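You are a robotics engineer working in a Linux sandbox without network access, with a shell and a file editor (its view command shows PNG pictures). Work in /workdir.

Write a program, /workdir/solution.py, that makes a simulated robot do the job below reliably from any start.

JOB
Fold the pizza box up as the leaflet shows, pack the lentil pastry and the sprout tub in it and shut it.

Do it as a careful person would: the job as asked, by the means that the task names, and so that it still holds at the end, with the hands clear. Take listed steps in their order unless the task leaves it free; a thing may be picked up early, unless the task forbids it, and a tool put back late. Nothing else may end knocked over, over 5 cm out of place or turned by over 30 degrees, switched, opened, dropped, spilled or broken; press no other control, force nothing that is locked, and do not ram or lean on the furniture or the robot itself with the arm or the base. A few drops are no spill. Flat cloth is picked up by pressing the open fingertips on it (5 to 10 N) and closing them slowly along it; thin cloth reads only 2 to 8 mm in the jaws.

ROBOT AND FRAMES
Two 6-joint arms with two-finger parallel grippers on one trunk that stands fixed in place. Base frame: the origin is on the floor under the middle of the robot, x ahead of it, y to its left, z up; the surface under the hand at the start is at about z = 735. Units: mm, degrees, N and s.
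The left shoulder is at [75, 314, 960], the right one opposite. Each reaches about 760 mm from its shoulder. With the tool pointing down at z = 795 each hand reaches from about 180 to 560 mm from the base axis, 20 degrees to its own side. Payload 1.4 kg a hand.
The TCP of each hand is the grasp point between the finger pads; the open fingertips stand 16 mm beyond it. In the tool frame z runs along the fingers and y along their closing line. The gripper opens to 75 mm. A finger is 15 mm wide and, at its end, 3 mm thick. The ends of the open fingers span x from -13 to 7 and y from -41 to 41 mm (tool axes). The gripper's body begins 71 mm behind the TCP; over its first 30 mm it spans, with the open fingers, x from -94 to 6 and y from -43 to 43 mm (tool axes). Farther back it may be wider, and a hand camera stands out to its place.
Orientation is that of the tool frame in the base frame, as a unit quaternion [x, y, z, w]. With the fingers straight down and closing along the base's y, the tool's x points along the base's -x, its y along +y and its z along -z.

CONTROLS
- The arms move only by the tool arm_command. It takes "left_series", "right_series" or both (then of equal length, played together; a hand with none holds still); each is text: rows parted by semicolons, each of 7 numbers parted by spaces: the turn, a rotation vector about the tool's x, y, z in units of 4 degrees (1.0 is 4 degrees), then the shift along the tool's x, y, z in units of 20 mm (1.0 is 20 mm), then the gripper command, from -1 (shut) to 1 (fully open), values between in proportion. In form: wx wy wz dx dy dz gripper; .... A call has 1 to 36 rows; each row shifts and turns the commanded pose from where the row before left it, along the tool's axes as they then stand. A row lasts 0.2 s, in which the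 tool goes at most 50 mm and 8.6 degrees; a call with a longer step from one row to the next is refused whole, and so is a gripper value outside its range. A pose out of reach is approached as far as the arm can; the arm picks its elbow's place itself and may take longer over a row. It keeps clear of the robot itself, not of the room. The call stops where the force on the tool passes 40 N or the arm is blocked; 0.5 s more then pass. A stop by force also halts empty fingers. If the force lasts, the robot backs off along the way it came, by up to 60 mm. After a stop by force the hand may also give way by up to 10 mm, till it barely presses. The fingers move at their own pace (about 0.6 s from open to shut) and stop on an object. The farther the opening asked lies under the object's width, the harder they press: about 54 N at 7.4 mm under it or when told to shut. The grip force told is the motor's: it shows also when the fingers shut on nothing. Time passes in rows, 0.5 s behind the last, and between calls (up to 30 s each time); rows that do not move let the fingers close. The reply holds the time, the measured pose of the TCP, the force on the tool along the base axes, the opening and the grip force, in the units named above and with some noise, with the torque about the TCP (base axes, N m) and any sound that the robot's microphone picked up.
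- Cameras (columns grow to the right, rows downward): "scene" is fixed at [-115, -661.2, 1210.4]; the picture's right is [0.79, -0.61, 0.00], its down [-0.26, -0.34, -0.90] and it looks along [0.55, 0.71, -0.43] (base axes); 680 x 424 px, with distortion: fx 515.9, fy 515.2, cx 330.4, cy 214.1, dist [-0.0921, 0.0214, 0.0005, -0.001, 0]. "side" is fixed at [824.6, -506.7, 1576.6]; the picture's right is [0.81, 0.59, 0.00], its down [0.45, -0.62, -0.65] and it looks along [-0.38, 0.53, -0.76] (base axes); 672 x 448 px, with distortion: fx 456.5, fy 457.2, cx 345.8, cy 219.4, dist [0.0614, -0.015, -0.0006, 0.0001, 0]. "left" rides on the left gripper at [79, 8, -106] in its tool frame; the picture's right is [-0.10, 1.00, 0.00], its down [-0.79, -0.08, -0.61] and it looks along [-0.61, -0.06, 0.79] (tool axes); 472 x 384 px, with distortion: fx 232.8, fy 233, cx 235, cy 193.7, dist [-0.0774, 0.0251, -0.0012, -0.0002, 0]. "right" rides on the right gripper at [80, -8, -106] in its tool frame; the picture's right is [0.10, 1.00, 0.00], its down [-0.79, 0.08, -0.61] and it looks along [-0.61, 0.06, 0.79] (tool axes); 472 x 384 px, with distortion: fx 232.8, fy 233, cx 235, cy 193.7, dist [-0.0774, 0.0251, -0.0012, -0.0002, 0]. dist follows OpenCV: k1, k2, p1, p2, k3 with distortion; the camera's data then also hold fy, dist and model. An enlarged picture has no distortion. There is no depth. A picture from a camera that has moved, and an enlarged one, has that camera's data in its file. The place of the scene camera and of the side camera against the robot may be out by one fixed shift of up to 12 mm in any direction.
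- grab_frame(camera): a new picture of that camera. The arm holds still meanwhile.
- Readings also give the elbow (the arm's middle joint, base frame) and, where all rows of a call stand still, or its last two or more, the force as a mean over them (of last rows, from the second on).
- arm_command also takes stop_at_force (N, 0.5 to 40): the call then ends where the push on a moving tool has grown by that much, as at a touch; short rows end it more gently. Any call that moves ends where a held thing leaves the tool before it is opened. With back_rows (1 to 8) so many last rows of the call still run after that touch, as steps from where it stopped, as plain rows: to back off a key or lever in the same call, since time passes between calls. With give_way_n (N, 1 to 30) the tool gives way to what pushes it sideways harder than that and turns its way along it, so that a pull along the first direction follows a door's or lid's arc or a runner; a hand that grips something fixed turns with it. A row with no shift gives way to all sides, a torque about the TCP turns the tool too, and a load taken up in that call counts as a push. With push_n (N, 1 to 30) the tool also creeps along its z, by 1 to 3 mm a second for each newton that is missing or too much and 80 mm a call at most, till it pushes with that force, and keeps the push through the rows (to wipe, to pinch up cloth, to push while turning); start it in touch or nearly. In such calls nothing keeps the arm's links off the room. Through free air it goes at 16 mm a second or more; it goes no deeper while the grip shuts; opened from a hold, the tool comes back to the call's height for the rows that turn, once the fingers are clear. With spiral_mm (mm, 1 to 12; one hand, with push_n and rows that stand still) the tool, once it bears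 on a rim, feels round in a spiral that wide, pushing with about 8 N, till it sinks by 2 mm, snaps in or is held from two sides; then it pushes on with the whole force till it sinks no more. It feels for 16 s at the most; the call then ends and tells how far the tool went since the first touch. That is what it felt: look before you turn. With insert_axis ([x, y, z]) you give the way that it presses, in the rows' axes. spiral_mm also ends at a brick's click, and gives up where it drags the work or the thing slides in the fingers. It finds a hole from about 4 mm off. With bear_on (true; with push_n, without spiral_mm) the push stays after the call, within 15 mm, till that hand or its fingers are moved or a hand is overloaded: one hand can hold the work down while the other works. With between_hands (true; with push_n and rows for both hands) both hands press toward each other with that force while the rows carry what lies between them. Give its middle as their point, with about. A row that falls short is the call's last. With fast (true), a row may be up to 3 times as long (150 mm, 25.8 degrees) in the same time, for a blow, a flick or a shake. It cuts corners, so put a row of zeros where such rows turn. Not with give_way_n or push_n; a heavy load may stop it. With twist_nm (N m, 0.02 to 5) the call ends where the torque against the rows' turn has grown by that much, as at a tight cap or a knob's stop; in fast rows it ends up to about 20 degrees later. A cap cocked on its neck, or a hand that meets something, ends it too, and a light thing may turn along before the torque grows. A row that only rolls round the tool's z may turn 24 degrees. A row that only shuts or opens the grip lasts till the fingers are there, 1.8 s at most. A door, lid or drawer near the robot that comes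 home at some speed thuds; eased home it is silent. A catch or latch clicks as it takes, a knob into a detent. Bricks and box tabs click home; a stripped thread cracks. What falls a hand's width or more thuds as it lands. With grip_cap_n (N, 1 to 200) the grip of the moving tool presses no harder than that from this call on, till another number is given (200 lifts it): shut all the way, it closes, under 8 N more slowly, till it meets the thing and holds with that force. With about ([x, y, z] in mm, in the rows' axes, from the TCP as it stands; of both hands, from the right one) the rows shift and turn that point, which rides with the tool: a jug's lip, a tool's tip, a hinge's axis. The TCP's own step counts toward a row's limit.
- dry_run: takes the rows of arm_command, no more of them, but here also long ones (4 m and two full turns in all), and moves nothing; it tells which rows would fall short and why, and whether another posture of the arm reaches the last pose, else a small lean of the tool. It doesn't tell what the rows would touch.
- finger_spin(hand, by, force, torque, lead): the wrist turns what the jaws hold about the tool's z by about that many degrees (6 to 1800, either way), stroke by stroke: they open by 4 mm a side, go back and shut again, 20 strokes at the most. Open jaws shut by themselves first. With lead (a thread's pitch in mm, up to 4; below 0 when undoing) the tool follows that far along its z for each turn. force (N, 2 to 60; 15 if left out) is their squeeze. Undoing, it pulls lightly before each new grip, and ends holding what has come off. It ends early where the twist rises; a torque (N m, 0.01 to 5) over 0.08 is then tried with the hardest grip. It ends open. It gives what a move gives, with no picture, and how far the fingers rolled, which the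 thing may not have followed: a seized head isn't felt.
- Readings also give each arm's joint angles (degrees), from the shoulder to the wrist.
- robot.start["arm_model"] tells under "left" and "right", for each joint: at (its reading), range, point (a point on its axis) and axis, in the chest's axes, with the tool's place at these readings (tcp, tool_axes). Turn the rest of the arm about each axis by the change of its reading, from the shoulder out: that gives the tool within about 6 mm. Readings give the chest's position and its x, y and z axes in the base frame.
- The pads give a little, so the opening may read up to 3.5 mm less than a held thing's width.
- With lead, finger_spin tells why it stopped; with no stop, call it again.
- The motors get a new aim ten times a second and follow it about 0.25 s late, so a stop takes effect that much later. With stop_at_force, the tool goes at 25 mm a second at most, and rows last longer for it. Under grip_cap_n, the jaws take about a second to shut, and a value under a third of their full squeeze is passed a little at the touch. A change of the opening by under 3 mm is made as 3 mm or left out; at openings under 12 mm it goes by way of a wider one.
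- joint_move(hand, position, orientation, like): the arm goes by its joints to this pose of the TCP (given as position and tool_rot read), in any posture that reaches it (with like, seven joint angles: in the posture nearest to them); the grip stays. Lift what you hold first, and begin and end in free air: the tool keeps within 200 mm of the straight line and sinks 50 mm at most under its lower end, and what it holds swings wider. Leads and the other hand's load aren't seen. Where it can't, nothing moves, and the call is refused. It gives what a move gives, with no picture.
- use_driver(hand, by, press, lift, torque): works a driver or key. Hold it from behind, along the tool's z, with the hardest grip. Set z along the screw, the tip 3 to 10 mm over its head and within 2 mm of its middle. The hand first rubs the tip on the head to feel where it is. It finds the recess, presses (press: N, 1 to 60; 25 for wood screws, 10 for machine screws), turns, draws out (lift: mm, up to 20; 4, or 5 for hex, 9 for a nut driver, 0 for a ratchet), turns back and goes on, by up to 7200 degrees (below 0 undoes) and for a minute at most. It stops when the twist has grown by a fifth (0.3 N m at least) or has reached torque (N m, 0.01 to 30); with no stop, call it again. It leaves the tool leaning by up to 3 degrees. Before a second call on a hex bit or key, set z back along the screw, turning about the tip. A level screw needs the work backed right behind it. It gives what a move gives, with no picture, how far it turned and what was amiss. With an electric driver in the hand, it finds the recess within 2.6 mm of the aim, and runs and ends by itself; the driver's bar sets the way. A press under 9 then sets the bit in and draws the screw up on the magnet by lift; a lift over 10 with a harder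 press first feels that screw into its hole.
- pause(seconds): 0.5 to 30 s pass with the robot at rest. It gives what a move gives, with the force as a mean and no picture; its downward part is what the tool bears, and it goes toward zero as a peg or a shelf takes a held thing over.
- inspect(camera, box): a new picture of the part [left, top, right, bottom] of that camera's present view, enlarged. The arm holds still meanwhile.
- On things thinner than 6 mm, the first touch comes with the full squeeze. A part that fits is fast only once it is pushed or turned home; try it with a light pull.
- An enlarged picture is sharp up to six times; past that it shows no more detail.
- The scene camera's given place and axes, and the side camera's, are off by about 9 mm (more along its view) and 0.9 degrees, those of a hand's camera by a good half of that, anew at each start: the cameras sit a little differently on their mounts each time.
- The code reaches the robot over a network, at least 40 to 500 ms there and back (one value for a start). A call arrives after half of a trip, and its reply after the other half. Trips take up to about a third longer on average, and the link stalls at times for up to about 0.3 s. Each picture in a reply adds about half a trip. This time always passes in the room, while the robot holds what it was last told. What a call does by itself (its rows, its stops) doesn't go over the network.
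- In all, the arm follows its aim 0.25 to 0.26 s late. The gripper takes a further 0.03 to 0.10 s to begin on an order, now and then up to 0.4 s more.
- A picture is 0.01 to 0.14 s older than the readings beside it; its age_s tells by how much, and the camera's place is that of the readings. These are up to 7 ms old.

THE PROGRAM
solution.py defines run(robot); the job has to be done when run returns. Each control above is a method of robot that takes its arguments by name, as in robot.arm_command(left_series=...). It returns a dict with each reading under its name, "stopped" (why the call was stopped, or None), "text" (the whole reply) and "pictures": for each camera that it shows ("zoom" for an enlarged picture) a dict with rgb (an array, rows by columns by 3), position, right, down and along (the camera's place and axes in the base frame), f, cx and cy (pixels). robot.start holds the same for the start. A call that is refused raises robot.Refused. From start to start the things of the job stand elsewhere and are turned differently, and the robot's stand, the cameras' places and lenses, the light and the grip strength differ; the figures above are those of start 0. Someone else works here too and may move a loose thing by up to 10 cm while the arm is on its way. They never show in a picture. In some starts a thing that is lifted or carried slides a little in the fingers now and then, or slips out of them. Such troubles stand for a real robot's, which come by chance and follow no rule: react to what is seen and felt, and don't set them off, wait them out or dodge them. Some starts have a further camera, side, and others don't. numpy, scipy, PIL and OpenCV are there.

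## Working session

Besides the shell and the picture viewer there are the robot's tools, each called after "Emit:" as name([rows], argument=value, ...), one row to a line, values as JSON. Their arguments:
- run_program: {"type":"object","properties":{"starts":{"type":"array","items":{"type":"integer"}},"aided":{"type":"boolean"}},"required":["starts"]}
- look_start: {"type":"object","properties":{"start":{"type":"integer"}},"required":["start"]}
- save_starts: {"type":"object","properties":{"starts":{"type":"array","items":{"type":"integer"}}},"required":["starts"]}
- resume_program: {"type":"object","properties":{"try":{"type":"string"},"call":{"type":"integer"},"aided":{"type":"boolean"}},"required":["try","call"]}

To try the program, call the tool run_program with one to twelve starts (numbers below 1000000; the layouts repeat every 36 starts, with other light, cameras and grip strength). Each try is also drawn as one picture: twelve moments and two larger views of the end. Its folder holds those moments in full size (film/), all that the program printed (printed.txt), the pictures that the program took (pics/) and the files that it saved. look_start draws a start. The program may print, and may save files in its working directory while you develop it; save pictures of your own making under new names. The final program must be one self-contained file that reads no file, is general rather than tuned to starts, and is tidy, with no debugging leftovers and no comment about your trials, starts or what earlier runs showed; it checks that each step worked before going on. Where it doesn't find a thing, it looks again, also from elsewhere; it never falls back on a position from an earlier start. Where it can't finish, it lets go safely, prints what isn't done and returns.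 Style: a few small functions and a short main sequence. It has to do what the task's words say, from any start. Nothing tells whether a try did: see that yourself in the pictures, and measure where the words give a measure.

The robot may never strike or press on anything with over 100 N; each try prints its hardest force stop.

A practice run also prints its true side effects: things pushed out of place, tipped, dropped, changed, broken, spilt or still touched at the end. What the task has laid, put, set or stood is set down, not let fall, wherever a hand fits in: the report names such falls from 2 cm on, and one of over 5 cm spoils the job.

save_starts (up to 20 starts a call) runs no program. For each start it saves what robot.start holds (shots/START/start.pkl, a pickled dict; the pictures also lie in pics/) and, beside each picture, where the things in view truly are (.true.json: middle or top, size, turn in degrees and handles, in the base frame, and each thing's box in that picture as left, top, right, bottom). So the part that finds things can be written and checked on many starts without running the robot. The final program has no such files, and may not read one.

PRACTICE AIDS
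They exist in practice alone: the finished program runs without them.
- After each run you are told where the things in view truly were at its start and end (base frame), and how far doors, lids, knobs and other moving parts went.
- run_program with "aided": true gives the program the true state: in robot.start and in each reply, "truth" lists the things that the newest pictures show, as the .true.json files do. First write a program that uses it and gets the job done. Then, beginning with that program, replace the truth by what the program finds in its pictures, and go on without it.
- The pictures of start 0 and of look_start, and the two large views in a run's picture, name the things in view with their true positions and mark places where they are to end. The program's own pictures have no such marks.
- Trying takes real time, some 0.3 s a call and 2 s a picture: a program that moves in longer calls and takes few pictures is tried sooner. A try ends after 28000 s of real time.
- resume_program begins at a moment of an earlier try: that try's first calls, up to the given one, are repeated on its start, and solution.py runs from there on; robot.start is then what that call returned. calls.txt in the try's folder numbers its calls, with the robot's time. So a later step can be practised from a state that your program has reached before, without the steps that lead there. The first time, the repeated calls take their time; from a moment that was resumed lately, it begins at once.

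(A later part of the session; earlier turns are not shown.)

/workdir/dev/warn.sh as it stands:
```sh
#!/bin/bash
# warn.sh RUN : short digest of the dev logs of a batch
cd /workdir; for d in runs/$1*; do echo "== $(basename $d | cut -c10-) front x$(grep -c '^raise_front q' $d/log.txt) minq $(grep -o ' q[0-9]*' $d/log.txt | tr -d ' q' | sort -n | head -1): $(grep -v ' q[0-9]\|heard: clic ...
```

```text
truly, at the start (base frame, mm): pizza box middle [528.0, -180.0, 736.0], turned 171.0 degrees; lentil pastry middle [453.0, 108.0, 749.0], turned -116.0 degrees; pizza box inside top [527.0, -181.0, 738.0], turned 171.0 degrees; sprout tub middle [574.0, 137.0, 752.0], turned -114.0 degrees; pizza box right side middle [418.0, -162.0, 736.0], turned to 0.0 degrees (shut 90.0, open 0.0); pizza box right back ear middle [400.0, -276.0, 736.0], turned to 0.0 degrees (shut 90.0, open 0.0); pizza box right front ear middle [437.0, -46.0, 736.0], turned to -0.0 degrees (shut 90.0, open 0.0); pizza box right lid wing middle [392.0, -390.0, 736.0], turned to 0.0 degrees (shut 90.0, open 0.0); pizza box inner wall middle [554.0, -12.0, 736.0], turned to 0.0 degrees (shut 90.0, open 0.0); pizza box back wall middle [509.0, -294.0, 736.0], turned to -0.0 degrees (shut 90.0, open 0.0); pizza box wall top middle [550.0, -38.0, 736.0], turned to -0.0 degrees (shut 90.0, open 0.0); pizza box front wall middle [546.0, -65.0, 736.0], turned to -0.0 degrees (shut 90.0, open 0.0); pizza box lid middle [492.0, -403.0, 736.0], turned to 0.0 degrees (shut 90.0, open 0.0); pizza box left side middle [637.0, -197.0, 736.0], turned to 0.0 degrees (shut 90.0, open 0.0); pizza box left back ear middle [619.0, -311.0, 736.0], turned to 0.0 degrees (shut 90.0, open 0.0); pizza box left front ear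 middle [655.0, -81.0, 736.0], turned to -0.0 degrees (shut 90.0, open 0.0)
truly, at the end (base frame, mm): pizza box middle [385.0, -52.0, 736.0], turned 180.0 degrees; lentil pastry middle [348.0, -58.0, 752.0], turned 92.0 degrees; pizza box inside top [385.0, -54.0, 738.0], turned 180.0 degrees; sprout tub middle [421.0, -39.0, 755.0], turned -145.0 degrees; pizza box wall top middle [385.0, 37.0, 785.0], turned to 85.9 degrees (shut 90.0, open 0.0); pizza box front wall middle [385.0, 40.0, 761.0], turned to 89.4 degrees (shut 90.0, open 0.0); pizza box inner wall middle [385.0, 33.0, 761.0], turned to 93.2 degrees (shut 90.0, open 0.0); pizza box right front ear middle [328.0, 37.0, 761.0], turned to 89.6 degrees (shut 90.0, open 0.0); pizza box lid flap middle [385.0, 28.0, 762.0], turned to 86.2 degrees (shut 90.0, open 0.0); pizza box back wall middle [384.0, -145.0, 761.0], turned to 87.4 degrees (shut 90.0, open 0.0); pizza box right back ear middle [325.0, -140.0, 761.0], turned to 89.5 degrees (shut 90.0, open 0.0); pizza box left front ear middle [443.0, 36.0, 761.0], turned to 89.6 degrees (shut 90.0, open 0.0); pizza box left back ear middle [444.0, -141.0, 761.0], turned to 89.4 degrees (shut 90.0, open 0.0); pizza box lid middle [385.0, -59.0, 783.0], turned to 93.4 degrees (shut 90.0, open 0.0); pizza box right lid wing middle [303.0, -56.0, 764.0], turned to 90.2 degrees (shut 90.0, open 0.0); pizza box right side middle [298.0, -51.0, 761.0], turned to 89.3 degrees (shut 90.0, open 0.0)
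truly, parts that move: pizza box right side turns from 90 (shut) to 0 (open) degrees: 0 at the start, 0 to 146.3 on the way, 89.3 at the end; pizza box right back ear turns from 90 (shut) to 0 (open) degrees: 0 at the start, -27.9 to 161.2 on the way, 89.5 at the end; pizza box right front ear turns from 90 (shut) to 0 (open) degrees: -0 at the start, -27.9 to 137.9 on the way, 89.6 at the end; pizza box right lid wing turns from 90 (shut) to 0 (open) degrees: 0 at the start, 0 to 159.1 on the way, 90.2 at the end; pizza box inner wall turns from 90 (shut) to 0 (open) degrees: 0 at the start, -0.1 to 110.7 on the way, 93.2 at the end; pizza box back wall turns from 90 (shut) to 0 (open) degrees: -0 at the start, -3.4 to 90.5 on the way, 87.4 at the end; pizza box wall top turns from 90 (shut) to 0 (open) degrees: -0 at the start, -0.3 to 98.6 on the way, 85.9 at the end; pizza box front wall turns from 90 (shut) to 0 (open) degrees: -0 at the start, -2.5 to 90.6 on the way, 89.4 at the end
```

```bash
cd /workdir; dev/warn.sh 101 | cut -c1-420; echo; cut -c1-200 runs/101_start3340/log.txt | head -120; cat runs/101_start3340/printed.txt | tail -5 | cut -c1-300
```

```text
== 3044 front x1 minq 64: cal 83|edge 260.0|  # 50 stopped in row 2 (left hand): the force on the tool changed by as mu|cal 66|  # 736 stopped in row 4 (left hand): the force on the tool changed by as m|
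== 3081 front x1 minq 69: cal 89|edge 244.0|  # 57 left hand OOR|  # 58 left hand OOR|cal 81|  # 618 stopped in row 8 (left hand): the force on the tool changed by as m|
== 3118 front x1 minq 62: cal 92|edge 140.0|move_food: the lentil pastry is not where it was|  # 73 stopped in row 5 (left hand): the force on the tool changed by as mu|cal 90|  # 549 right hand OOR|
== 3155 front x1 minq 68: cal 88|edge 260.0|  # 51 stopped in row 2 (left hand): the force on the tool changed by as mu|cal 74|      2 move_food: the lentil pastry is not where it was|  # 721 stopped in row 4 (left hand): the force on the tool changed by as m|
== 3192 front x1 minq 74: cal 90|edge 256.0|  # 47 stopped in row 3 (left hand): the force on the tool changed by as mu|cal 72|  # 244 stopped in row 1 (right hand): F 40 N|raise_wall: the right hand met too much resistance|fold_ears: the left hand did not get where it has to go|fold_ears: the left hand missed the card|  # 498 left hand OOR|  # 500 left hand OOR|fold_ears: the left hand did not get where it has to go
== 3229 front x4 minq 72: cal 89|edge 248.0|move_food: the sprout tub is not where it was|  # 73 stopped in row 3 (left hand): the force on the tool changed by as mu|cal 77|  # 601 right hand OOR|  # 740 stopped in row 2 (left hand): the force on the tool changed by as m|
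== 3266 front x1 minq 76: cal 94|edge 248.0|  # 48 stopped in row 2 (left hand): the force on the tool changed by as mu|cal 70|  # 527 right hand OOR|  # 683 stopped in row 8 (left hand): the force on the tool changed by as m|
== 3303 front x1 minq 65: cal 93|edge 248.0|cal 82|move_food: the lentil pastry is not where it was|  # 660 stopped in row 3 (left hand): the force on the tool changed by as m|
== 3340 front x0 minq 79: cal 94|edge 140.0|cal 94|  # 187 stopped in row 19 (right hand): F 57 N|raise_wall: the right hand met too much resistance|  # 246 stopped in row 5 (right hand): F 40 N|drag: the left or the right hand met too much resistance|      3 fold_ears: the right hand missed the card|fold_all_ears: the near back ear, far back ear would not stay folded|      3 fold_ears: the right hand missed the card
== 3377 front x1 minq 67: cal 94|edge 140.0|  # 66 stopped in row 2 (left hand): the force on the tool changed by as mu|cal 91|  # 238 stopped in row 1 (right hand): F 40 N|raise_wall: the right hand met too much resistance|  # 253 stopped in row 16 (right hand): the held thing left the tool|raise_wall: the near wall slipped off the finger|  # 254 stopped in row 1 (right hand): the held thing left the tool|  # 577 ri
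== 3414 front x1 minq 77: cal 94|edge 246.0|  # 50 stopped in row 3 (right hand): F 40 N|drag: the left or the right hand met too much resistance|cal 86|  # 201 stopped in row 19 (right hand): F 40 N|raise_wall: the right hand met too much resistance|  # 202 right hand OOR|
== 3451 front x1 minq 68: cal 82|edge 296.0|  # 52 stopped in row 3 (left hand): the force on the tool changed by as mu|cal 68|  # 817 stopped in row 4 (left hand): the force on the tool changed by as m|

cal 94 off [0,-0,0] 
edge 140.0
drag q99 [370,-54,0]
cal 94 off [0,-0,0] 
raise_wall -1 q99 [375,-54,0] near:12
raise_wall -1 q98 [375,-55,0] near:23
raise_wall -1 q98 [375,-55,0] near:31
raise_wall -1 q98 [375,-55,0] near:41
raise_wall -1 q94 [375,-55,1] near:74 NFE:-0 NBE:0
  # 187 stopped in row 19 (right hand): F 57 N; the commanded pose is now the measured one
raise_wall: the right hand met too much resistance
raise_wall -1 q79 [514,19,-3] near:82 NFE:14 NBE:-0
drag q89 [409,-52,1]
  # 246 stopped in row 5 (right hand): F 40 N; the commanded pose is now the measured one
drag: the left or the right hand met too much resistance
drag q90 [404,-52,2]
drag q89 [366,-58,0]
raise_wall 1 q89 [366,-58,0] far:13
raise_wall 1 q89 [369,-58,0] far:24
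raise_wall 1 q88 [370,-58,0] far:30
raise_wall 1 q88 [371,-58,0] far:35
raise_wall 1 q88 [373,-58,0] far:40
raise_wall 1 q85 [374,-58,0] far:74 FFE:-2 FBE:-3
raise_wall 1 q87 [375,-59,0] far:87 FFE:-19 FBE:-19
fold_ears: the right hand missed the card
fold_ears -1 q88 [374,-58,0] near:82 NFE:2 NBE:0 far:87 FFE:-19 FBE:-18
fold_ears: the right hand missed the card
fold_ears -1 q88 [374,-57,0] near:82 NFE:2 NBE:0 far:87 FFE:-19 FBE:-18
fold_ears: the right hand missed the card
fold_ears -1 q88 [374,-56,0] near:82 NFE:2 NBE:0 far:87 FFE:-19 FBE:-18
fold_all_ears: the near back ear, far back ear would not stay folded
fold_ears: the right hand missed the card
fold_ears -1 q89 [374,-55,0] near:82 NFE:2 NBE:-0 far:87 FFE:-19 FBE:-18
fold_ears: the right hand missed the card
fold_ears -1 q88 [374,-53,0] near:82 NFE:2 NBE:-0 far:87 FFE:-19 FBE:-18
fold_ears: the right hand missed the card
fold_ears -1 q87 [374,-52,0] near:82 NFE:2 NBE:-0 far:87 FFE:-19 FBE:-18
fold_all_ears: the near back ear, far back ear would not stay folded
STOPPED
```

View /workdir/runs/101_start3340/film.png

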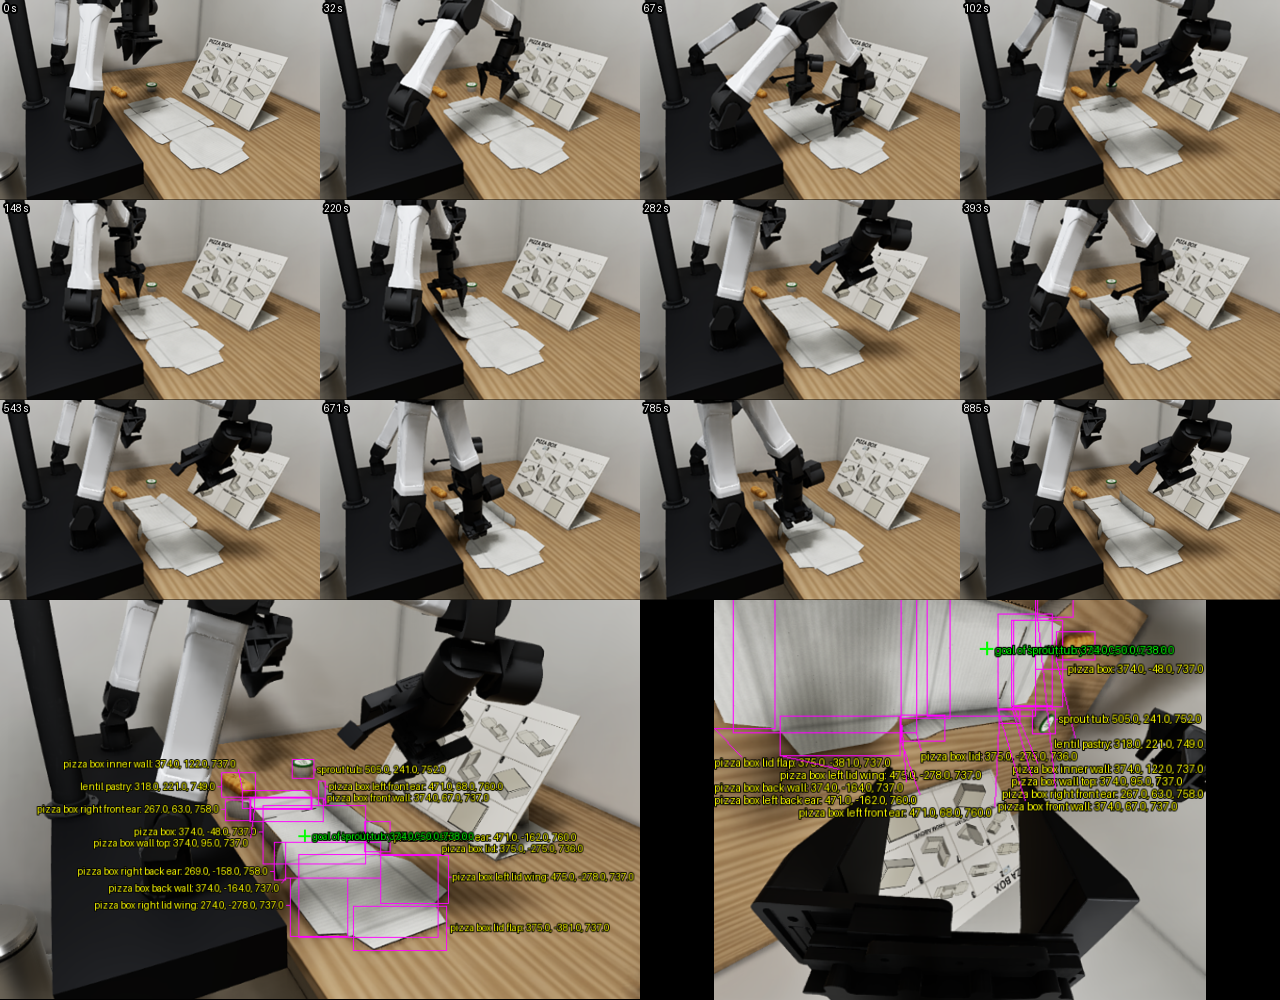

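```bash
cd /workdir; cat src/h_fold.py src/j_tray.py
```

```text
# ---------------------------------------------------------------- ways to take hold of the card

FINGER = 3.0  # thickness at the tip


class Stance:
    """A hand astride a crease. Places are (out, up) from the crease; at angle 90 the fingers point straight down."""

    def __init__(self, belief, name, hand, facing=1, along=0, lean=0):
        self.belief, self.hand, self.facing, self.along, self.lean = belief, hand, facing, along, lean
        parent, point, way, _ = PANELS[name]
        line = np.cross(Z, way)
        crease = pose(np.column_stack([way, line, Z]), np.array([*point, CARD / 2]) + np.abs(line) * along)
        self.crease = panel_poses(belief.angles())[parent] @ crease

    def frame(self):
        return self.belief.box() @ self.crease

    def tip(self, finger):
        """The fingertip that stands this far outward of the hand's middle, in the tool's frame."""
        return TIP + Y * self.facing * finger

    def pose(self, angle, place, finger=0.0):
        R = turn(Y, 90 - angle) @ turn(X, -self.lean) @ np.column_stack([self.facing * Y, self.facing * X, -Z])
        return self.frame() @ pose(R, (place[0], 0, place[1]) - R @ self.tip(finger))

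    def holding(self, angle, radius):
        """The pose that holds the panel by its faces, the tips this far from the crease."""
        return self.pose(angle, radius * way_of(angle))

    def spanning(self, outer, inner):
        """The pose and the opening that have the two fingertips at these places."""
        opening = np.linalg.norm(outer - inner)
        return self.pose(90 + heading_of(outer - inner), outer, opening / 2), opening


def outer_face(angle, radius, off=0):
    """A place on the outside of a panel that stands at this angle."""
    return radius * way_of(angle) + (CARD / 2 + off) * way_of(angle - 90)


def best_stance(rig, name, hand, poses, alongs=(0,), leans=(0,), enough=8):
    """The stance in which the arm has most room for the poses that it has to take."""
    def merit(stance):
        room = rig.room(hand, poses(stance))
        return min(room, enough) + room / 20 - abs(stance.lean) / 10 - abs(stance.along - np.mean(alongs)) / 50

    return max((Stance(rig.belief, name, hand, *choice) for choice in product((1, -1), alongs, leans)), key=merit)


class Grasp:
    """A hold on a panel's faces: the fingertips at a point of the flat blank, pointing along a heading."""

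    def __init__(self, belief, name, point, heading, facing):
        self.belief, self.name = belief, name
        z = np.array([*way_of(heading), 0])
        self.flat = tip_at(np.column_stack([np.cross(facing * Z, z), facing * Z, z]), (*point, CARD / 2))

    def pose(self, angles, back=0):
        """The hand's pose when the named creases stand at these angles, drawn back along the fingers by `back`."""
        panel = panel_poses({**self.belief.angles(), **angles})[self.name]
        return self.belief.box() @ panel @ self.flat @ pose(p=-Z * back)

    def path(self, first, last, count):
        first, last = ({**self.belief.angles(), **angles} for angles in (first, last))
        return [self.pose({name: first[name] + (last[name] - first[name]) * (i + 1) / count for name in first})
                for i in range(count)]

    def sweep(self, first, top, last):
        """Poses of the whole way: in, through these angles, and out."""
        ends = [self.pose(first, 60), self.pose(first), self.pose(last, 80)]
        return ends + self.path(first, top, 4) + self.path(top, last, 4)


def sprung_back(angle):
    """Where a crease comes to rest after it was bent this far."""
    return 0.62 * (angle - 16)


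def bear_down(rig, hand, pose_for, force):
    """Press with this force; `pose_for` gives the pose to tell for a force. Returns the force to ask for."""
    asked = 0.6 * force
    for _ in range(3):
        rig.move(hand, [pose_for(asked)], step=6)
        asked += np.clip(0.8 * (force - rig.force(hand)[2]), -10, 10)
    return asked


def press(rig, hand, spots, force, lean=12, goal=None):
    """Hold the blank down with the shut fingers on one of these spots, which the arm also reaches at the goal."""
    boxes = [rig.belief.box()] + ([] if goal is None else [goal])

    def standing(spot, yaw, out, aside):
        return tip_at(leaning(hand, yaw, out, aside), (*spot, CARD))

    def cost(choice):
        spot, yaw, out, aside = choice
        room = rig.room(hand, [shifted(box @ standing(*choice), Z * z) for box in boxes for z in (-12, 50)])
        over = max(0, rig.edge + 35 - apply(boxes[-1], (*spot, 0))[0])
        return over + max(0, 8 - room) + np.hypot(out, aside - lean) / 8 + abs(yaw) / 60 + spots.index(spot)

    T = boxes[0] @ standing(*min(product(spots, (0, -45, 45), range(0, 33, 8), (lean, lean + 12)), key=cost))
    rig.park(OTHER[hand])
    rig.travel(hand, [shifted(T, Z * 45), shifted(T, Z * 6)], 0)
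    rig.busy.add(hand)
    bear_down(rig, hand, lambda asked: bearing(hand, T, TIP, -Z * asked), force)


def is_at(rig, place, within):
    return (np.abs(rig.belief["box"] - place) < within).all()


def hold_front(rig, place):
    """Pinch the finished front wall with the left hand, and slide the box to a place."""
    T = Stance(rig.belief, "front", "left").pose(90, (-3.4, 18))
    rig.travel("left", [shifted(T, Z * 50), T], 36)
    pinch(rig, "left", T)
    if not 6 < rig.width("left") < 14:
        raise Trouble("the left hand has not got the front wall")
    if not is_at(rig, place, (8, 8, 3)):
        rig.go("left", [on_table(*place) @ inv(rig.belief.box()) @ rig.tool("left")], step=12)
        rig.belief.shift("box", place, [3, 3, 2])
        survey(rig)


def pinch(rig, hand, T):
    """Shut the fingers on a panel."""
    rig.busy.add(hand)
    rig.move(hand, [T] * 7, 0)
    if rig.width(hand) < 0.8:
        raise Trouble(f"the {hand} hand missed the card")


# ---------------------------------------------------------------- folding the tray
# Each action returns the angles at which it should have left the creases that it worked.

WORK = 372, -55, 0  # where both arms reach all of the box
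EAR_REST = {BACK: 90, FRONT: 76}  # the front ears have to spring against their wall, to be caught under its top


def near_work(rig, inset=20):
    """Where the blank has to lie for a fingertip, this far in from its near crease, to have the table under it."""
    return max(WORK[0], rig.edge + SIDE_X + 32 - inset), *WORK[1:]


def drag(rig, place, give):
    """Slide the blank under a fingertip of each hand. The arms give by some millimetres before it follows."""
    start, goal, force = rig.belief.box(), on_table(*place), 14
    way = np.linalg.norm(apply(goal - start, [(0, 115, 0), (0, -170, 0)]), axis=1).max()
    end = 1 + give / way
    press(rig, "left", [(0, 115), (-50, 115), (-50, 170)], force, 0, between(start, goal, end))
    press(rig, "right", [(0, -170), (-50, -170)], force, 0, between(start, goal, end))
    told = {hand: inv(start) @ rig.told(hand) for hand in HANDS}
    tips = {hand: apply(inv(start) @ rig.tool(hand), TIP) for hand in HANDS}
    past = {hand: np.zeros(3) for hand in HANDS}
    for share in [*np.linspace(0, end, int(way / 35) + 2)[1:], end, end]:
        box = between(start, goal, share)
        rig.play({hand: [(shifted(box @ told[hand], past[hand]), 0)] for hand in HANDS}, step=8)
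        for hand in HANDS:
            short = apply(box, tips[hand]) - apply(rig.tool(hand), TIP)
            past[hand] += *(0.6 * short[:2]), (rig.force(hand)[2] - force) / 4
    rig.belief.shift("box", place, [4, 4, 2])


def bring_blank(rig, place):
    for give in (12, 14, 18, 22, 22):
        if not is_at(rig, place, (14, 18, 4)):
            attempt(rig, drag, (max(place[0], rig.belief["box"][0] - 110), *place[1:]), give)
            survey(rig)
    if not is_at(rig, place, (22, 26, 7)):
        raise Trouble("the blank would not slide within reach")


class Foot:
    """The right hand astride a side wall: its inner fingertip pins the base down, the outer one works the wall."""

    def __init__(self, rig, name, inset):
        self.inset, self.force = inset, 25
        self.gain = 0.5 if name == "near" else 0.25  # the arm gives way as the hand tilts, most where it is stretched

        def poses(stance):
            self.stance = stance
            return [self.pose(88, OPEN, 0, 60), self.pose(88, 68), self.squeezing(95 if inset < 28 else 120)[0]]

        self.stance = best_stance(rig, name, "right", poses, alongs=(0, -20, -40), leans=(0, 8, 15, 22), enough=18)
        rig.travel("right", [self.pose(88, OPEN, 0, up) for up in (60, 5)], OPEN)
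        rig.busy.add("right")
        self.force = bear_down(rig, "right", lambda asked: self.pose(88, OPEN, asked), self.force)

    def pose(self, angle, opening, force=None, up=0):
        force = self.force if force is None else force
        T = self.stance.pose(angle, (-self.inset, CARD / 2 + up + FINGER * max(0, way_of(angle - 90)[1])), -opening / 2)
        push = force * np.array([-0.11, 0, -1 - self.gain * way_of(angle - 90)[1]])
        return bearing("right", T, self.stance.tip(-opening / 2), self.stance.frame()[:3, :3] @ push)

    def squeezing(self, wall):
        """The pose and the opening that have the outer fingertip on the face of the wall at this angle."""
        tilt = np.interp(wall, (80, 120), (25, 38))
        opening = (self.inset * way_of(wall)[1] + CARD / 2) / way_of(wall - tilt)[1]
        return self.pose(90 + tilt, opening), opening

    def leaving(self, opening):
        return [(self.pose(90, opening, self.force * share), opening) for share in (1, 0.5, 0)]


def raise_wall(rig, side):
    """Squeeze a side wall toward a fingertip on the base: first its edge, tilting the hand, then its face."""
    name = SIDE[side]
    angle = rig.belief.angle(name)
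    reach = outer_face(angle, WALL)[0]
    inset = min(68 - reach, 57)
    bring_blank(rig, near_work(rig, inset) if side == NEAR else WORK)
    foot = Foot(rig, name, inset)
    span = inset + reach
    if angle < 55:
        rig.move("right", [foot.pose(88, span + 3)] + [foot.pose(88, span)] * 3, span - 10, grip_cap_n=10.5)
        while inset + 12 < rig.width("right") < span - 5.5:
            span = rig.width("right")
            rig.move("right", [foot.pose(90, span - 12)] * 3, span - 15)
        span = rig.width("right")
    if angle < 55 and span > inset + 12:
        tilts = [(85, 0), (85, 0)] * int(angle < 8) + [(92, 0), (99, 1), (106, 2.5), (112, 4.5), (117, 6)]
        rig.move("right", [foot.pose(tilt, span - less) for tilt, less in tilts], span - 20)
        width = rig.width("right")
        if width > span - 17 or inset < 28:
            rig.play({"right": [(foot.pose(110, width + 6), width + 6)] + foot.leaving(min(OPEN, span + 6))})
            return {name: angle + max(4, 13 - angle / 5)}
    top = np.interp(inset, (28, 57), (135, 160))
    track = [foot.squeezing(a) for a in np.linspace(max(angle, 80), top, 9)]
    rig.play({"right": track}, step=8, grip_cap_n=12)
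    if rig.now["stopped"]:
        raise Trouble(f"the {name} wall slipped off the finger")
    rig.robot.pause(seconds=4)
    rig.play({"right": track[-2::-2] + foot.leaving(max(65, inset + 15))})
    return {name: sprung_back(top), **{f"{name} {end} ear": -8 for end in END.values()}}


def roll_ear(rig, hand, side, end):
    """Take an ear from above, by its faces, and turn it well past square."""
    name, top, radius = f"{SIDE[side]} {END[end]} ear", 16 + EAR_REST[end] / 0.62, 42
    angle = rig.belief.angle(name)

    def merit(choice):
        stance, first = choice
        room = rig.room(hand, [stance.holding(a, radius) for a in (first, 60, 105, top)])
        return min(8, room) - abs(abs(stance.lean) - 90) / 20 - (first - angle) / 10

    stances = [Stance(rig.belief, name, hand, facing, side * 115.7, -side * end * lean)
               for facing in (1, -1) for lean in (60, 75, 90, 105)]
    stance, first = max(product(stances, angle + np.arange(0, 31, 10)), key=merit)
    astride, held = stance.pose(first, radius * way_of(angle)), stance.holding(first, radius)
    rig.travel(hand, [shifted(astride, Z * 40), astride], 36)
    rig.play({hand: [(astride, 20), (between(astride, held, 0.5), 8)]})
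    pinch(rig, hand, held)
    rig.move(hand, [stance.holding(a, radius) for a in np.linspace(first, top, 16)])
    rig.robot.pause(seconds=5)
    rig.move(hand, [stance.holding(a, radius) for a in np.linspace(top, sprung_back(top), 8)])
    rig.let_go(hand)
    return {name: EAR_REST[end]}


def fold_ears(rig, end):
    bring_blank(rig, WORK)
    hand, spot = ("left", (0, -220)) if end == FRONT else ("right", (0, 165))
    press(rig, OTHER[hand], [spot], 18)
    expected = {}
    for side in SIDE:
        if rig.belief.angle(f"{SIDE[side]} {END[end]} ear") < EAR_REST[end] - 10:
            expected.update(roll_ear(rig, hand, side, end))
    return expected


def raise_front(rig):
    """Push a fingertip against the front panel's free edge and swing it up."""
    bring_blank(rig, WORK)
    press(rig, "right", [(0, -30)], 27, lean=20)
    stance = best_stance(rig, "front", "left", lambda s: [s.pose(90, (100, 0))])

    def edge(angle, bite):
        bend = 0.6 * min(angle, 12)
        return WALL * way_of(angle) + 6.7 * way_of(angle + bend) + (45.3 - bite) * way_of(angle + 2 * bend)

    def at(place):
        return stance.pose(np.interp(place[1], (30, 70), (99, 90)), place, -FINGER)

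    rig.travel("left", [at((104, 30)), at((104, 6))], 0)
    rig.busy.add("left")
    rig.move("left", [at((104, -5))], step=4)
    rig.move("left", [at((90, -6))] + [at((74, up)) for up in (-6, -4, -2, -1, 0, 1, 2, 3, 4, 6, 8)])
    swing = [edge(a, max(27 - a / 3.3, 11 + a / 12)) + (0, 1) for a in [*np.linspace(6, 86, 17), 86]]
    rig.lead("left", [(at(place), 0) for place in swing], 6)
    rig.move("left", [at(edge(a, bite)) for a, bite in ((70, 14), (55, 10), (45, 0), (40, -15))], step=12)
    return {"front": 36, "top": 18, "inner": 3}


def crease_top(rig):
    """Take the inner wall by its faces and bend it over the front wall's top."""
    front, top, inner = (rig.belief.angle(name) for name in ("front", "top", "inner"))
    stance = Stance(rig.belief, "front", "left", lean=25)

    def at(front, top, radius=5):
        return stance.pose(front + top, WALL * way_of(front) + radius * way_of(front + top))

    first, bent, last = (front, top + inner), (20, 104), (45, sprung_back(104))
    rig.travel("left", [at(*first, radius) for radius in (75, 40, 5)], 30)
    pinch(rig, "left", at(*first))
    rig.lead("left", [(at(*key), 0) for key in [*np.linspace(first, bent, 15), bent]], 4)
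    rig.robot.pause(seconds=4)
    rig.move("left", [at(*key) for key in np.linspace(bent, last, 8)])
    rig.play({"left": [(at(*last), 20), (at(*last), 34), (at(*last, 75), 34)]})
    rig.busy.remove("left")
    return {"front": front, "top": 53, "inner": inner}


def astride(stance, opening, up):
    """The fingers pointing down on both sides of the front wall, the outer one on its face."""
    return stance.pose(91, (CARD / 2, up), max(opening, 10) / 2), opening


def rolling(stance):
    """The way of a hand that pushes the front wall up with one finger and draws the inner wall down with the other."""
    front0, top0, inner0 = (stance.belief.angle(name) for name in ("front", "top", "inner"))

    def pushing(front, off=0):
        return stance.pose(np.interp(front, (30, 88), (32, 24)), outer_face(front, 29, off), OPEN / 2), OPEN

    def bending(total, off):
        top = min(88, max(top0, total - 8 - inner0))
        ridge = WALL * way_of(89) + 6.7 * way_of(89 + top)
        return stance.spanning(outer_face(89, 29), ridge + outer_face(89 + max(total, top0 + inner0), 33, off))

    down = [astride(stance, *key) for key in ((36, 26), (33, 19), (30, 13), (28, 10))]
    if front0 > 75 and top0 + inner0 > 160:
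        return [astride(stance, 36, up) for up in (110, 60)] + down
    under = pushing(front0, 6)[0]
    return ([(shifted(under @ pose(p=-Z * 60), Z * 5), OPEN), (under, OPEN)]
            + [pushing(a) for a in (*np.linspace(front0, 88, 4), 88)]
            + [bending(*key) for key in ((0, 8), (70, 0), (86, 0), (102, 0), (118, 0))] + down)


def roll_front(rig):
    """Roll the inner wall over the ears, squeeze it home and stroke it down till its tabs click."""
    press(rig, "right", [(0, -30)], 27, lean=20)
    stance = best_stance(rig, "front", "left", lambda s: [T for T, _ in rolling(s)], leans=range(-30, 31, 10))
    track, clicks = rolling(stance), rig.clicks
    rig.travel("left", [track[0][0], track[1][0]], track[0][1])
    rig.busy.add("left")
    rig.lead("left", track[2:], 1)
    for _ in range(4):
        closing = (22, 10), (16, 11), (0, 13), (0, 14), (0, 14), (0, 14)
        rig.play({"left": [astride(stance, *key) for key in closing]}, grip_cap_n=200)
        rig.play({"left": [astride(stance, 0, up) for up in (13, 13, 13, 11, 9, 7, 5, 3, 1, 0, 0)]}, grip_cap_n=4)
        if rig.clicks > clicks:
            for name in rig.belief.loose - {"front"}:
                rig.belief.expect(name, 90, 2)
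            return {"front": 90}
    raise Trouble("the tabs did not click")


def seat_tabs(rig):
    """Press the top of the front wall flat, so that the tabs stand deep in their slots."""
    T = rig.belief.box() @ tip_at(leaning("left", -90, 0), (0, END_Y - 4.5, WALL + CARD))
    rig.travel("left", [shifted(T, Z * 30), shifted(T, Z * 6)], 0)
    rig.busy.add("left")
    bear_down(rig, "left", lambda asked: bearing("left", T, TIP, -Z * asked), 25)
    rig.robot.pause(seconds=2)
    return {"front": 90}
```

```bash
cd /workdir; cat src/e_fit.py src/g_look.py src/c_belief.py
```

```text
# ---------------------------------------------------------------- fitting the box to pictures

FINGERTIPS = np.array([[5.7, -40.0, 16.5], [5.7, 40.0, 16.5]])
CLEAR_STEP = 0.12
FAR_FIT = 16, 12, 8, 5, 3, 2, 2  # how far, in mm, each round of a fit looks for the edges


def seen_by(belief, view):
    """The box's pose in the camera's frame."""
    return inv(belief.camera(view)) @ belief.box()


def edge_slopes(belief, view):
    """The edges that a picture should show, and how many mm they move sideways along each part of the state."""
    seen = seen_by(belief, view)
    edges = Edges(view, seen, belief.angles())

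    def moved():
        D = inv(seen) @ seen_by(belief, view)
        return np.r_[D[:3, 3], np.radians(rotvec(D[:3, :3]))]

    J = np.c_[edges.aside, np.cross(edges.points, edges.aside)] @ belief.slopes(moved, view.parts)
    for name, (point, axis) in HINGES.items():
        swing = np.cross(edges.poses[name][:3, :3] @ axis, edges.points - apply(edges.poses[name], point))
        J[:, belief.at[name][0]] = np.radians(dot(swing, edges.aside)) * CARRIED[name][edges.index]
    return edges, J


def edge_misses(belief, view, reach):
    """How many mm the picture's edges lie beside the believed ones, and the slopes of those."""
    edges, J = edge_slopes(belief, view)
    offsets, steps = edges.steps(reach)
    steps = np.nan_to_num(steps)
    k = np.clip(np.argmax(steps * np.exp(-0.5 * (offsets / reach) ** 2), 1), 1, len(offsets) - 2)
    a, b, c = (steps[np.arange(len(k)), k + d] for d in (-1, 0, 1))
    miss = offsets[k] + 0.5 * np.clip(0.5 * (a - c) / np.minimum(a - 2 * b + c, -1e-6), -1, 1)
    return miss[b > CLEAR_STEP], J[b > CLEAR_STEP]


def clarity(steps):
    return np.clip(steps / CLEAR_STEP - 0.5, 0, 1)


def likely_slide(belief, views):
    """The small move of the box over the table that puts most of its edges on those of the pictures."""
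    moves = np.array(list(product(range(-24, 25, 2), range(-24, 25, 2), range(-8, 9))))
    scores = -np.abs(moves) @ (0.5, 0.5, 1.5)
    for view in views:
        edges, J = edge_slopes(belief, view)
        found = ndimage.maximum_filter1d(clarity(np.nan_to_num(edges.steps(40)[1])), 9)
        columns = np.clip(np.int32(moves @ J[:, belief.at["box"]].T * 2 + 80.5), 0, 160)
        scores += found[np.arange(len(J)), columns].sum(1)
    return moves[scores.argmax()]


def fit(belief, views, reaches, jolt=0):
    """Correct the belief so that the card's edges lie on those of the pictures, beginning `jolt` away from it."""
    x0, P0 = belief.x, belief.P
    belief.x = x0 + jolt
    for reach in reaches:
        miss, J = map(np.concatenate, zip(*(edge_misses(belief, view, reach) for view in views)))
        step = belief.x - x0
        miss += J @ step
        for k in range(8):
            scale = max(0.8, reach * 0.8 * 0.85 ** k)
            weight = 1 / (1 + ((miss - J @ step) / scale) ** 2) ** 2 / max(1.5, reach) ** 2
            P = np.linalg.solve(np.eye(len(x0)) + P0 @ (J.T * weight) @ J, P0)
            step = P @ J.T @ (weight * miss)
        belief.x, belief.P = x0 + step, (P + P.T) / 2


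def judge(belief, views):
    """A function that tells of each edge that the pictures should show, from 0 to 1, how clearly it is there."""
    seen = [seen_by(belief, view) for view in views]

    def agreement(angles, chosen=None):
        found = []
        for view, T in zip(views, seen):
            offsets, steps = Edges(view, T, angles, chosen).steps(4)
            found.append((clarity(steps) * (1 - np.abs(offsets) / 5)).max(1))
        found = np.concatenate(found)
        return found[~np.isnan(found)]

    return agreement


def likeness(belief, views):
    """The share of the believed edges that the pictures bear out."""
    found = judge(belief, views)(belief.angles())
    return found.sum() / (len(found) + 5)


def best_fit(belief, views, reaches, tries):
    """Fit from several beginnings, till one agrees well with the pictures, and keep the best."""
    x0, P0, fits = belief.x, belief.P, []
    jolts = np.random.default_rng(0).multivariate_normal(0 * x0, P0, tries - 1, check_valid="ignore")
    for jolt in [0, *jolts]:
        belief.x, belief.P = x0, P0
        fit(belief, views, reaches, jolt)
        fits.append((likeness(belief, views), belief.x, belief.P))
        if fits[-1][0] > 0.8:
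            break
    share, belief.x, belief.P = max(fits, key=lambda found: found[0])
    return share


def carried_by(creases):
    return np.any([CARRIED[name] for name in creases] + [EDGE_PANEL < 0], 0)


def search_creases(belief, views, before):
    """The angles that suit the pictures best, of the creases that were worked since they stood as `before`."""
    agreement, likely = judge(belief, views), belief.angles()

    def best(angles, choices):
        chosen = carried_by(choices[0])
        return {**angles, **max(choices, key=lambda choice: (agreement({**angles, **choice}, chosen) - 0.5).sum()
                                - max(abs(angle - likely[name]) for name, angle in choice.items()) / 3)}

    angles = likely
    if len(before) > 1:
        angles = best(likely, [{name: angle + share * (likely[name] - angle) for name, angle in before.items()}
                               for share in np.linspace(0, 1.1, 23)])
    for name in [name for name in CREASES if name in before] * min(2, len(before)):
        trials = np.arange(-30 if "ear" in name else -4, 96 if name in ("back", "lid", "front") else 110, 2)
        angles = best(angles, [{name: angle} for angle in [angles[name], *trials]])
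    return list(angles.values())


def follow(belief, views, before):
    """Find where the box has slid and how its creases stand now; returns how well the pictures then agree."""
    belief.shift("box", belief["box"] + likely_slide(belief, views), [4, 4, 1.5])
    placed = copy.deepcopy(belief)
    fit(placed, views, (4, 3, 2))
    placed.shift("creases", belief["creases"], 0)
    angles = search_creases(placed, views, before)
    for each in (belief, placed):
        each.shift("creases", angles, 0)
    fit(belief, views, (5, 4, 3, 2, 2), placed.x - belief.x)
    return likeness(belief, views)


def refit(belief, views, expected):
    """Bring the belief up to date with these pictures; returns how well they then agree with it."""
    before = {name: belief.angle(name) for name in expected}
    belief.loose.update(expected)
    for name in belief.loose:
        belief.shift(name, expected.get(name, belief.angle(name)), 4 if name in expected else 2)
    best = copy.deepcopy(belief)
    share = follow(best, views, before)
    for view in views:
        if share < 0.6:
            moved = copy.deepcopy(belief)
            moved.loosen("box", [100, 100, 15])
            locate(moved, view, 144, np.arange(-20, 21, 4))
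            share, best = max((share + 0.001, best), (follow(moved, views, before), moved), key=lambda pair: pair[0])
    belief.x, belief.P = best.x, best.P
    belief.forget_slack()
    return share


def probes(belief, view):
    """Points in the box frame that should show white card, with 1, or the table round it, with -1."""
    eye, poses = inv(seen_by(belief, view))[:3, 3], np.array(list(panel_poses(belief.angles()).values()))
    grid = np.stack(np.meshgrid(np.arange(-400.0, 400, 16), np.arange(-600.0, 500, 16), [0]), -1)[:, :, 0]
    hits = card_hits(poses, eye, grid.reshape(-1, 3))
    up = (poses[:, 2, 2] * np.sign(dot(eye - poses[:, :3, 3], poses[:, :3, 2])))[hits.argmin(0)].reshape(grid.shape[:2])
    beyond = hits.min(0).reshape(up.shape)
    card = np.isfinite(beyond)
    rim = ndimage.binary_dilation(card, iterations=2) & ~ndimage.binary_erosion(card, iterations=2)
    rim &= ~card | (up > -0.3)
    return (grid + unit(grid - eye) * np.where(card, beyond, 0)[..., None])[rim], np.where(card, 1, -1)[rim]


def locate(belief, view, radius, yaws):
    """Search the table for the card, and correct the belief by where the picture has it."""
    points, signs = probes(belief, view)
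    to_camera, steps = inv(belief.camera(view)), np.arange(-radius, radius + 1, 12)
    places = belief["box"] + np.array(list(product(steps, steps, yaws)))

    def paleness(places):
        spots = np.array([apply(to_camera @ on_table(*place), points) for place in places])
        colour = view.colours(view.pixels(spots))
        return np.where(view.shows(spots) & (colour.max(-1) > 40), colour[..., 2] / (colour[..., 0] + 10), np.nan)

    wood, card = np.nanpercentile(np.append(paleness(places[::37]), WOOD), (15, 90))
    scores = [np.nansum(signs * np.clip((paleness(some) - wood) / (card - wood + 0.01) - 0.5, -0.3, 0.3), 1)
              for some in np.array_split(places, len(places) // 500 + 1)]
    best = to_camera @ on_table(*places[np.concatenate(scores).argmax()])
    marks = np.array(list(product((-90, 90), (-140, 90), [0])))

    def bearings(seen):
        return unit(apply(seen, marks)).ravel()

    belief.correct(lambda: bearings(seen_by(belief, view)), view.parts, bearings(best),
                   12 / np.linalg.norm(best[:3, 3]))


def align(belief, view, radius):
    """Fit one picture whose camera is little known; where that fails, search this far round and fit again."""
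    searched = copy.deepcopy(belief)
    share = best_fit(belief, [view], FAR_FIT, 3)
    if share < 0.8:
        locate(searched, view, radius, np.arange(-9, 10, 3))
        if best_fit(searched, [view], FAR_FIT, 20) > share:
            belief.x, belief.P = searched.x, searched.P
    share = likeness(belief, [view])
    belief.forget_slack()
    return share


def fingertip(grey, near, half):
    """The top of the dark finger that stands near this pixel, or None."""
    corner = np.maximum(np.round(near).astype(int) - half, 0)
    patch = grey[corner[1]:corner[1] + 2 * half, corner[0]:corner[0] + 2 * half]
    dark, light = np.percentile(patch, 3), np.median(patch[:half // 2])
    blobs = cv2.connectedComponents(np.uint8(patch < 0.6 * dark + 0.4 * light))[1]
    finger = np.bincount(blobs[-1], minlength=2)[1:].argmax() + 1
    rows, columns = np.nonzero(blobs == finger)
    if light < dark + 35 or len(rows) < 20 or rows.min() == 0:
        return None
    return corner + (columns[rows < rows.min() + half / 12].mean(), rows.min() - 1)


def find_mount(belief, hand, views):
    """Learn how the hand's camera sits from the open fingertips, which alone are dark in all of these pictures."""
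    def expected():
        return views[0].pixels(apply(inv(belief.mount(hand)), FINGERTIPS)).ravel()

    grey = np.max([view.rgb.mean(-1) for view in views], 0)
    tips = [fingertip(grey, near, 60) for near in expected().reshape(2, 2)]
    if any(tip is None for tip in tips):
        return False
    belief.correct(expected, [hand + " mount"], np.ravel(tips), 1.0)
    return True


# ---------------------------------------------------------------- looking

MAP = np.stack(np.meshgrid(np.arange(140.0, 760, 2), np.arange(-300.0, 560, 2), [TABLE], indexing="ij"), -1)[:, :, 0]


def look(rig, corners):
    """Enlarged pictures of these points from every camera that is not at work."""
    rig.top = corners[:, 2].max()
    for hand in HANDS:
        rig.park(hand)
    return [rig.close_up(camera, corners) for camera in rig.lenses if camera not in rig.busy]


def survey(rig, expected=None):
    """See how the box stands; `expected` names the creases that were worked and their likely angles."""
    expected = expected or {}
    after = copy.deepcopy(rig.belief)
    for name, angle in expected.items():
        after.expect(name, angle, 0)
    corners = np.r_[rig.belief.corners(), after.corners()]
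    if refit(rig.belief, look(rig, corners), expected) < 0.5:
        around = np.concatenate([corners + (x, y, 0) for x in (-80, 80) for y in (-80, 80)])
        if refit(rig.belief, look(rig, around), rig.belief.loose_angles()) < 0.35:
            raise Trouble("the box is not to be made out in the pictures")
    rig.top = rig.belief.corners()[:, 2].max()


def find_box(rig):
    """Search the table for the flat blank, with one camera after the other."""
    for camera in rig.lenses:
        if camera in HANDS:
            rig.park(camera)
        view, belief = rig.picture(camera), Belief()
        locate(belief, view, 180, np.arange(-33, 34, 3))
        belief.expect("box", belief["box"], [40, 40, 5])
        if best_fit(belief, [view], FAR_FIT, 6) > 0.6:
            rig.belief = Belief()
            rig.belief.expect("box", belief["box"], [40, 40, 5])
            return
    raise Trouble("the blank is not to be seen")


def calibrate_hand(rig, hand):
    """Learn how the hand and its camera truly sit, from pictures of the blank in three postures."""
    rig.park(OTHER[hand])
    sign, shoulder = arm_base(hand)
    tips, views = [], []
    for x, y, z, yaw, out, aside in ((-30, 40, 140, 27, 0, 0), (-20, 40, 90, -17, 16, 16), (-30, 30, 110, 73, -11, 16)):
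        spot = apply(rig.belief.box(), (x, -sign * y, z))
        spot[:2] -= unit((spot - shoulder)[:2]) * max(0, np.hypot(*(spot - shoulder)[:2]) - 500)
        rig.go(hand, [rig.raised(hand, tip_at(leaning(hand, sign * yaw, out, aside), spot), 0)], OPEN)
        tips.append(rig.picture(hand, (125, 90, 345, 255)))
        views.append(rig.picture(hand))
    if not find_mount(rig.belief, hand, tips):
        raise Trouble(f"the {hand} camera does not show the fingertips")
    return [align(rig.belief, view, 72) for view in views]


def calibrate(rig):
    """Bring both hands and all cameras into agreement about where the blank lies."""
    shares = [share for hand in HANDS for share in calibrate_hand(rig, hand)]
    for view in look(rig, rig.belief.corners()):
        rig.belief.expect(view.parts[-1], 0, PARK if view.name in HANDS else SCENE)
        shares.append(align(rig.belief, view, 36))
    if min(shares) < 0.45:
        raise Trouble("the cameras do not agree on where the blank lies")


def look_at(rig, x, y):
    """Hold the left hand's camera high over the table, aimed at this spot."""
    eye = np.array([min(x - 110, 330), (y + 280) / 2, max(TABLE + 370, rig.top + 190)])
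    rig.travel("left", [rig.raised("left", looking("left", eye, (x, y, TABLE)), 0)], OPEN)


def from_above(rig, height):
    """What the left hand's camera shows, laid on a map this high over the table: red, green and blue, or NaN."""
    view = rig.picture("left")
    spots = apply(inv(rig.belief.camera(view)), MAP + Z * height)
    colours = view.colours(view.pixels(spots))
    return np.where(view.shows(spots) & (colours.max(-1) > 20), colours.transpose(2, 0, 1) + 12, np.nan)


def table_edge(rig):
    """How far ahead of the robot the table's wood begins, to the left of the blank."""
    look_at(rig, 370, 250)
    red, _, blue = from_above(rig, 0)[:, :, np.abs(MAP[0, :, 1] - 280) < 100]
    orange = np.log(red / blue)
    wood = np.nansum(np.sign(orange - np.nanmedian(orange[MAP[:, 0, 0] > 370]) + 0.12), 1)
    return MAP[np.cumsum(wood).argmin(), 0, 0]


# ---------------------------------------------------------------- what is known, and how well

# How far off, in mm and degrees: the scene camera, a hand from one move to the next, and a hand where it waits.
SCENE, SLACK, PARK = (np.repeat(spread, 3) for spread in ((9, 0.8), (1, 0.3), (4, 0.6)))


def nudge(x):
    return pose(from_rotvec(x[3:]), x[:3])


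class Belief:
    """A Kalman filter over the box, its creases, the arms' reading errors and the cameras' mounts."""

    def __init__(self):
        spreads = {"box": [200, 200, 30], "creases": [0.05] * len(CREASES), "scene": SCENE}
        for hand in HANDS:
            spreads[hand + " joints"] = [1.2, 1.5, 2, 3, 2, 3]
            spreads[hand + " base"] = [10, 8, 8]
            spreads[hand + " slack"] = SLACK
            spreads[hand + " mount"] = [5, 4, 5, 0.5, 0.5, 0.5]
        spreads.update({hand + " park": PARK for hand in HANDS})
        ends = np.cumsum([len(s) for s in spreads.values()])
        self.at = {name: np.arange(end - len(s), end) for (name, s), end in zip(spreads.items(), ends)}
        self.at.update({name: self.at["creases"][i:i + 1] for i, name in enumerate(CREASES)})
        self.loose = set()  # the creases that have been worked and are not held by anything
        self.x = np.zeros(ends[-1])
        self.x[self.at["box"]] = 450, -130, 0  # the middle of what the arms reach
        self.P = np.diag(np.concatenate(list(spreads.values())) ** 2.0)

    def __getitem__(self, name):
        return self.x[self.at[name]]

    def expect(self, name, value, spread):
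        """Forget what was known of this part and take it to be `value`, give or take `spread`."""
        i = self.at[name]
        self.x[i] = value
        self.P[i, :] = self.P[:, i] = 0
        self.P[i, i] = np.square(spread)

    def loosen(self, name, spread):
        i = self.at[name]
        self.P[i, i] += np.square(spread)

    def shift(self, name, value, spread):
        """This part has moved to about `value`."""
        self.x[self.at[name]] = value
        self.loosen(name, spread)

    def forget_slack(self):
        for hand in HANDS:
            self.expect(hand + " slack", 0, SLACK)

    def box(self):
        return on_table(*self["box"])

    def angle(self, crease):
        return self[crease][0]

    def angles(self):
        return dict(zip(CREASES, self["creases"]))

    def loose_angles(self):
        return {name: self.angle(name) for name in CREASES if name in self.loose}

    def corners(self):
        """The corners of all panels in the base frame."""
        poses = panel_poses(self.angles())
        return np.concatenate([apply(self.box() @ poses[name], np.pad(panel[3], ((0, 0), (0, 1))))
                               for name, panel in PANELS.items()])

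    def tool(self, hand, read):
        """Where the tool truly is when it reads like this."""
        q = arm_joints(hand, read)[0]
        T = arm_frames(hand, q + self[hand + " joints"])[-1]
        slack = self[hand + " slack"]
        return pose(from_rotvec(slack[3:]) @ T[:3, :3], T[:3, 3] + self[hand + " base"] + slack[:3])

    def reading(self, hand, tool):
        """What the tool has to read to be truly at this pose, and the room to the joints' limits there."""
        slack = self[hand + " slack"]
        T = pose(from_rotvec(-slack[3:]) @ tool[:3, :3], tool[:3, 3] - self[hand + " base"] - slack[:3])
        q, room = arm_joints(hand, T)
        read = arm_frames(hand, q - self[hand + " joints"])[-1]
        return read, min(room, arm_joints(hand, read)[1])

    def camera(self, view):
        if view.name not in HANDS:
            return view.pose @ nudge(self[view.name])
        at = self.tool(view.name, view.pose @ inv(MOUNT[view.name])) @ self.mount(view.name)
        return at @ nudge(self[view.name + " park"]) if view.parked else at

    def mount(self, hand):
        return MOUNT[hand] @ nudge(self[hand + " mount"])

    def slopes(self, f, names):
        """The slopes of f() along the named parts of the state."""
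        here = f()
        J = np.zeros((len(here), len(self.x)))
        for i in np.concatenate([self.at[name] for name in names]):
            self.x[i] += 0.01
            J[:, i] = (f() - here) / 0.01
            self.x[i] -= 0.01
        return J

    def correct(self, f, names, measured, noise):
        """Take in a measurement of f(), which depends on the named parts of the state."""
        x0 = self.x.copy()
        for _ in range(4):
            J = self.slopes(f, names)
            K = self.P @ J.T @ np.linalg.inv(J @ self.P @ J.T + np.eye(len(J)) * noise ** 2)
            self.x = x0 + K @ (measured - f() + J @ (self.x - x0))
        P = self.P - K @ J @ self.P
        self.P = (P + P.T) / 2
```

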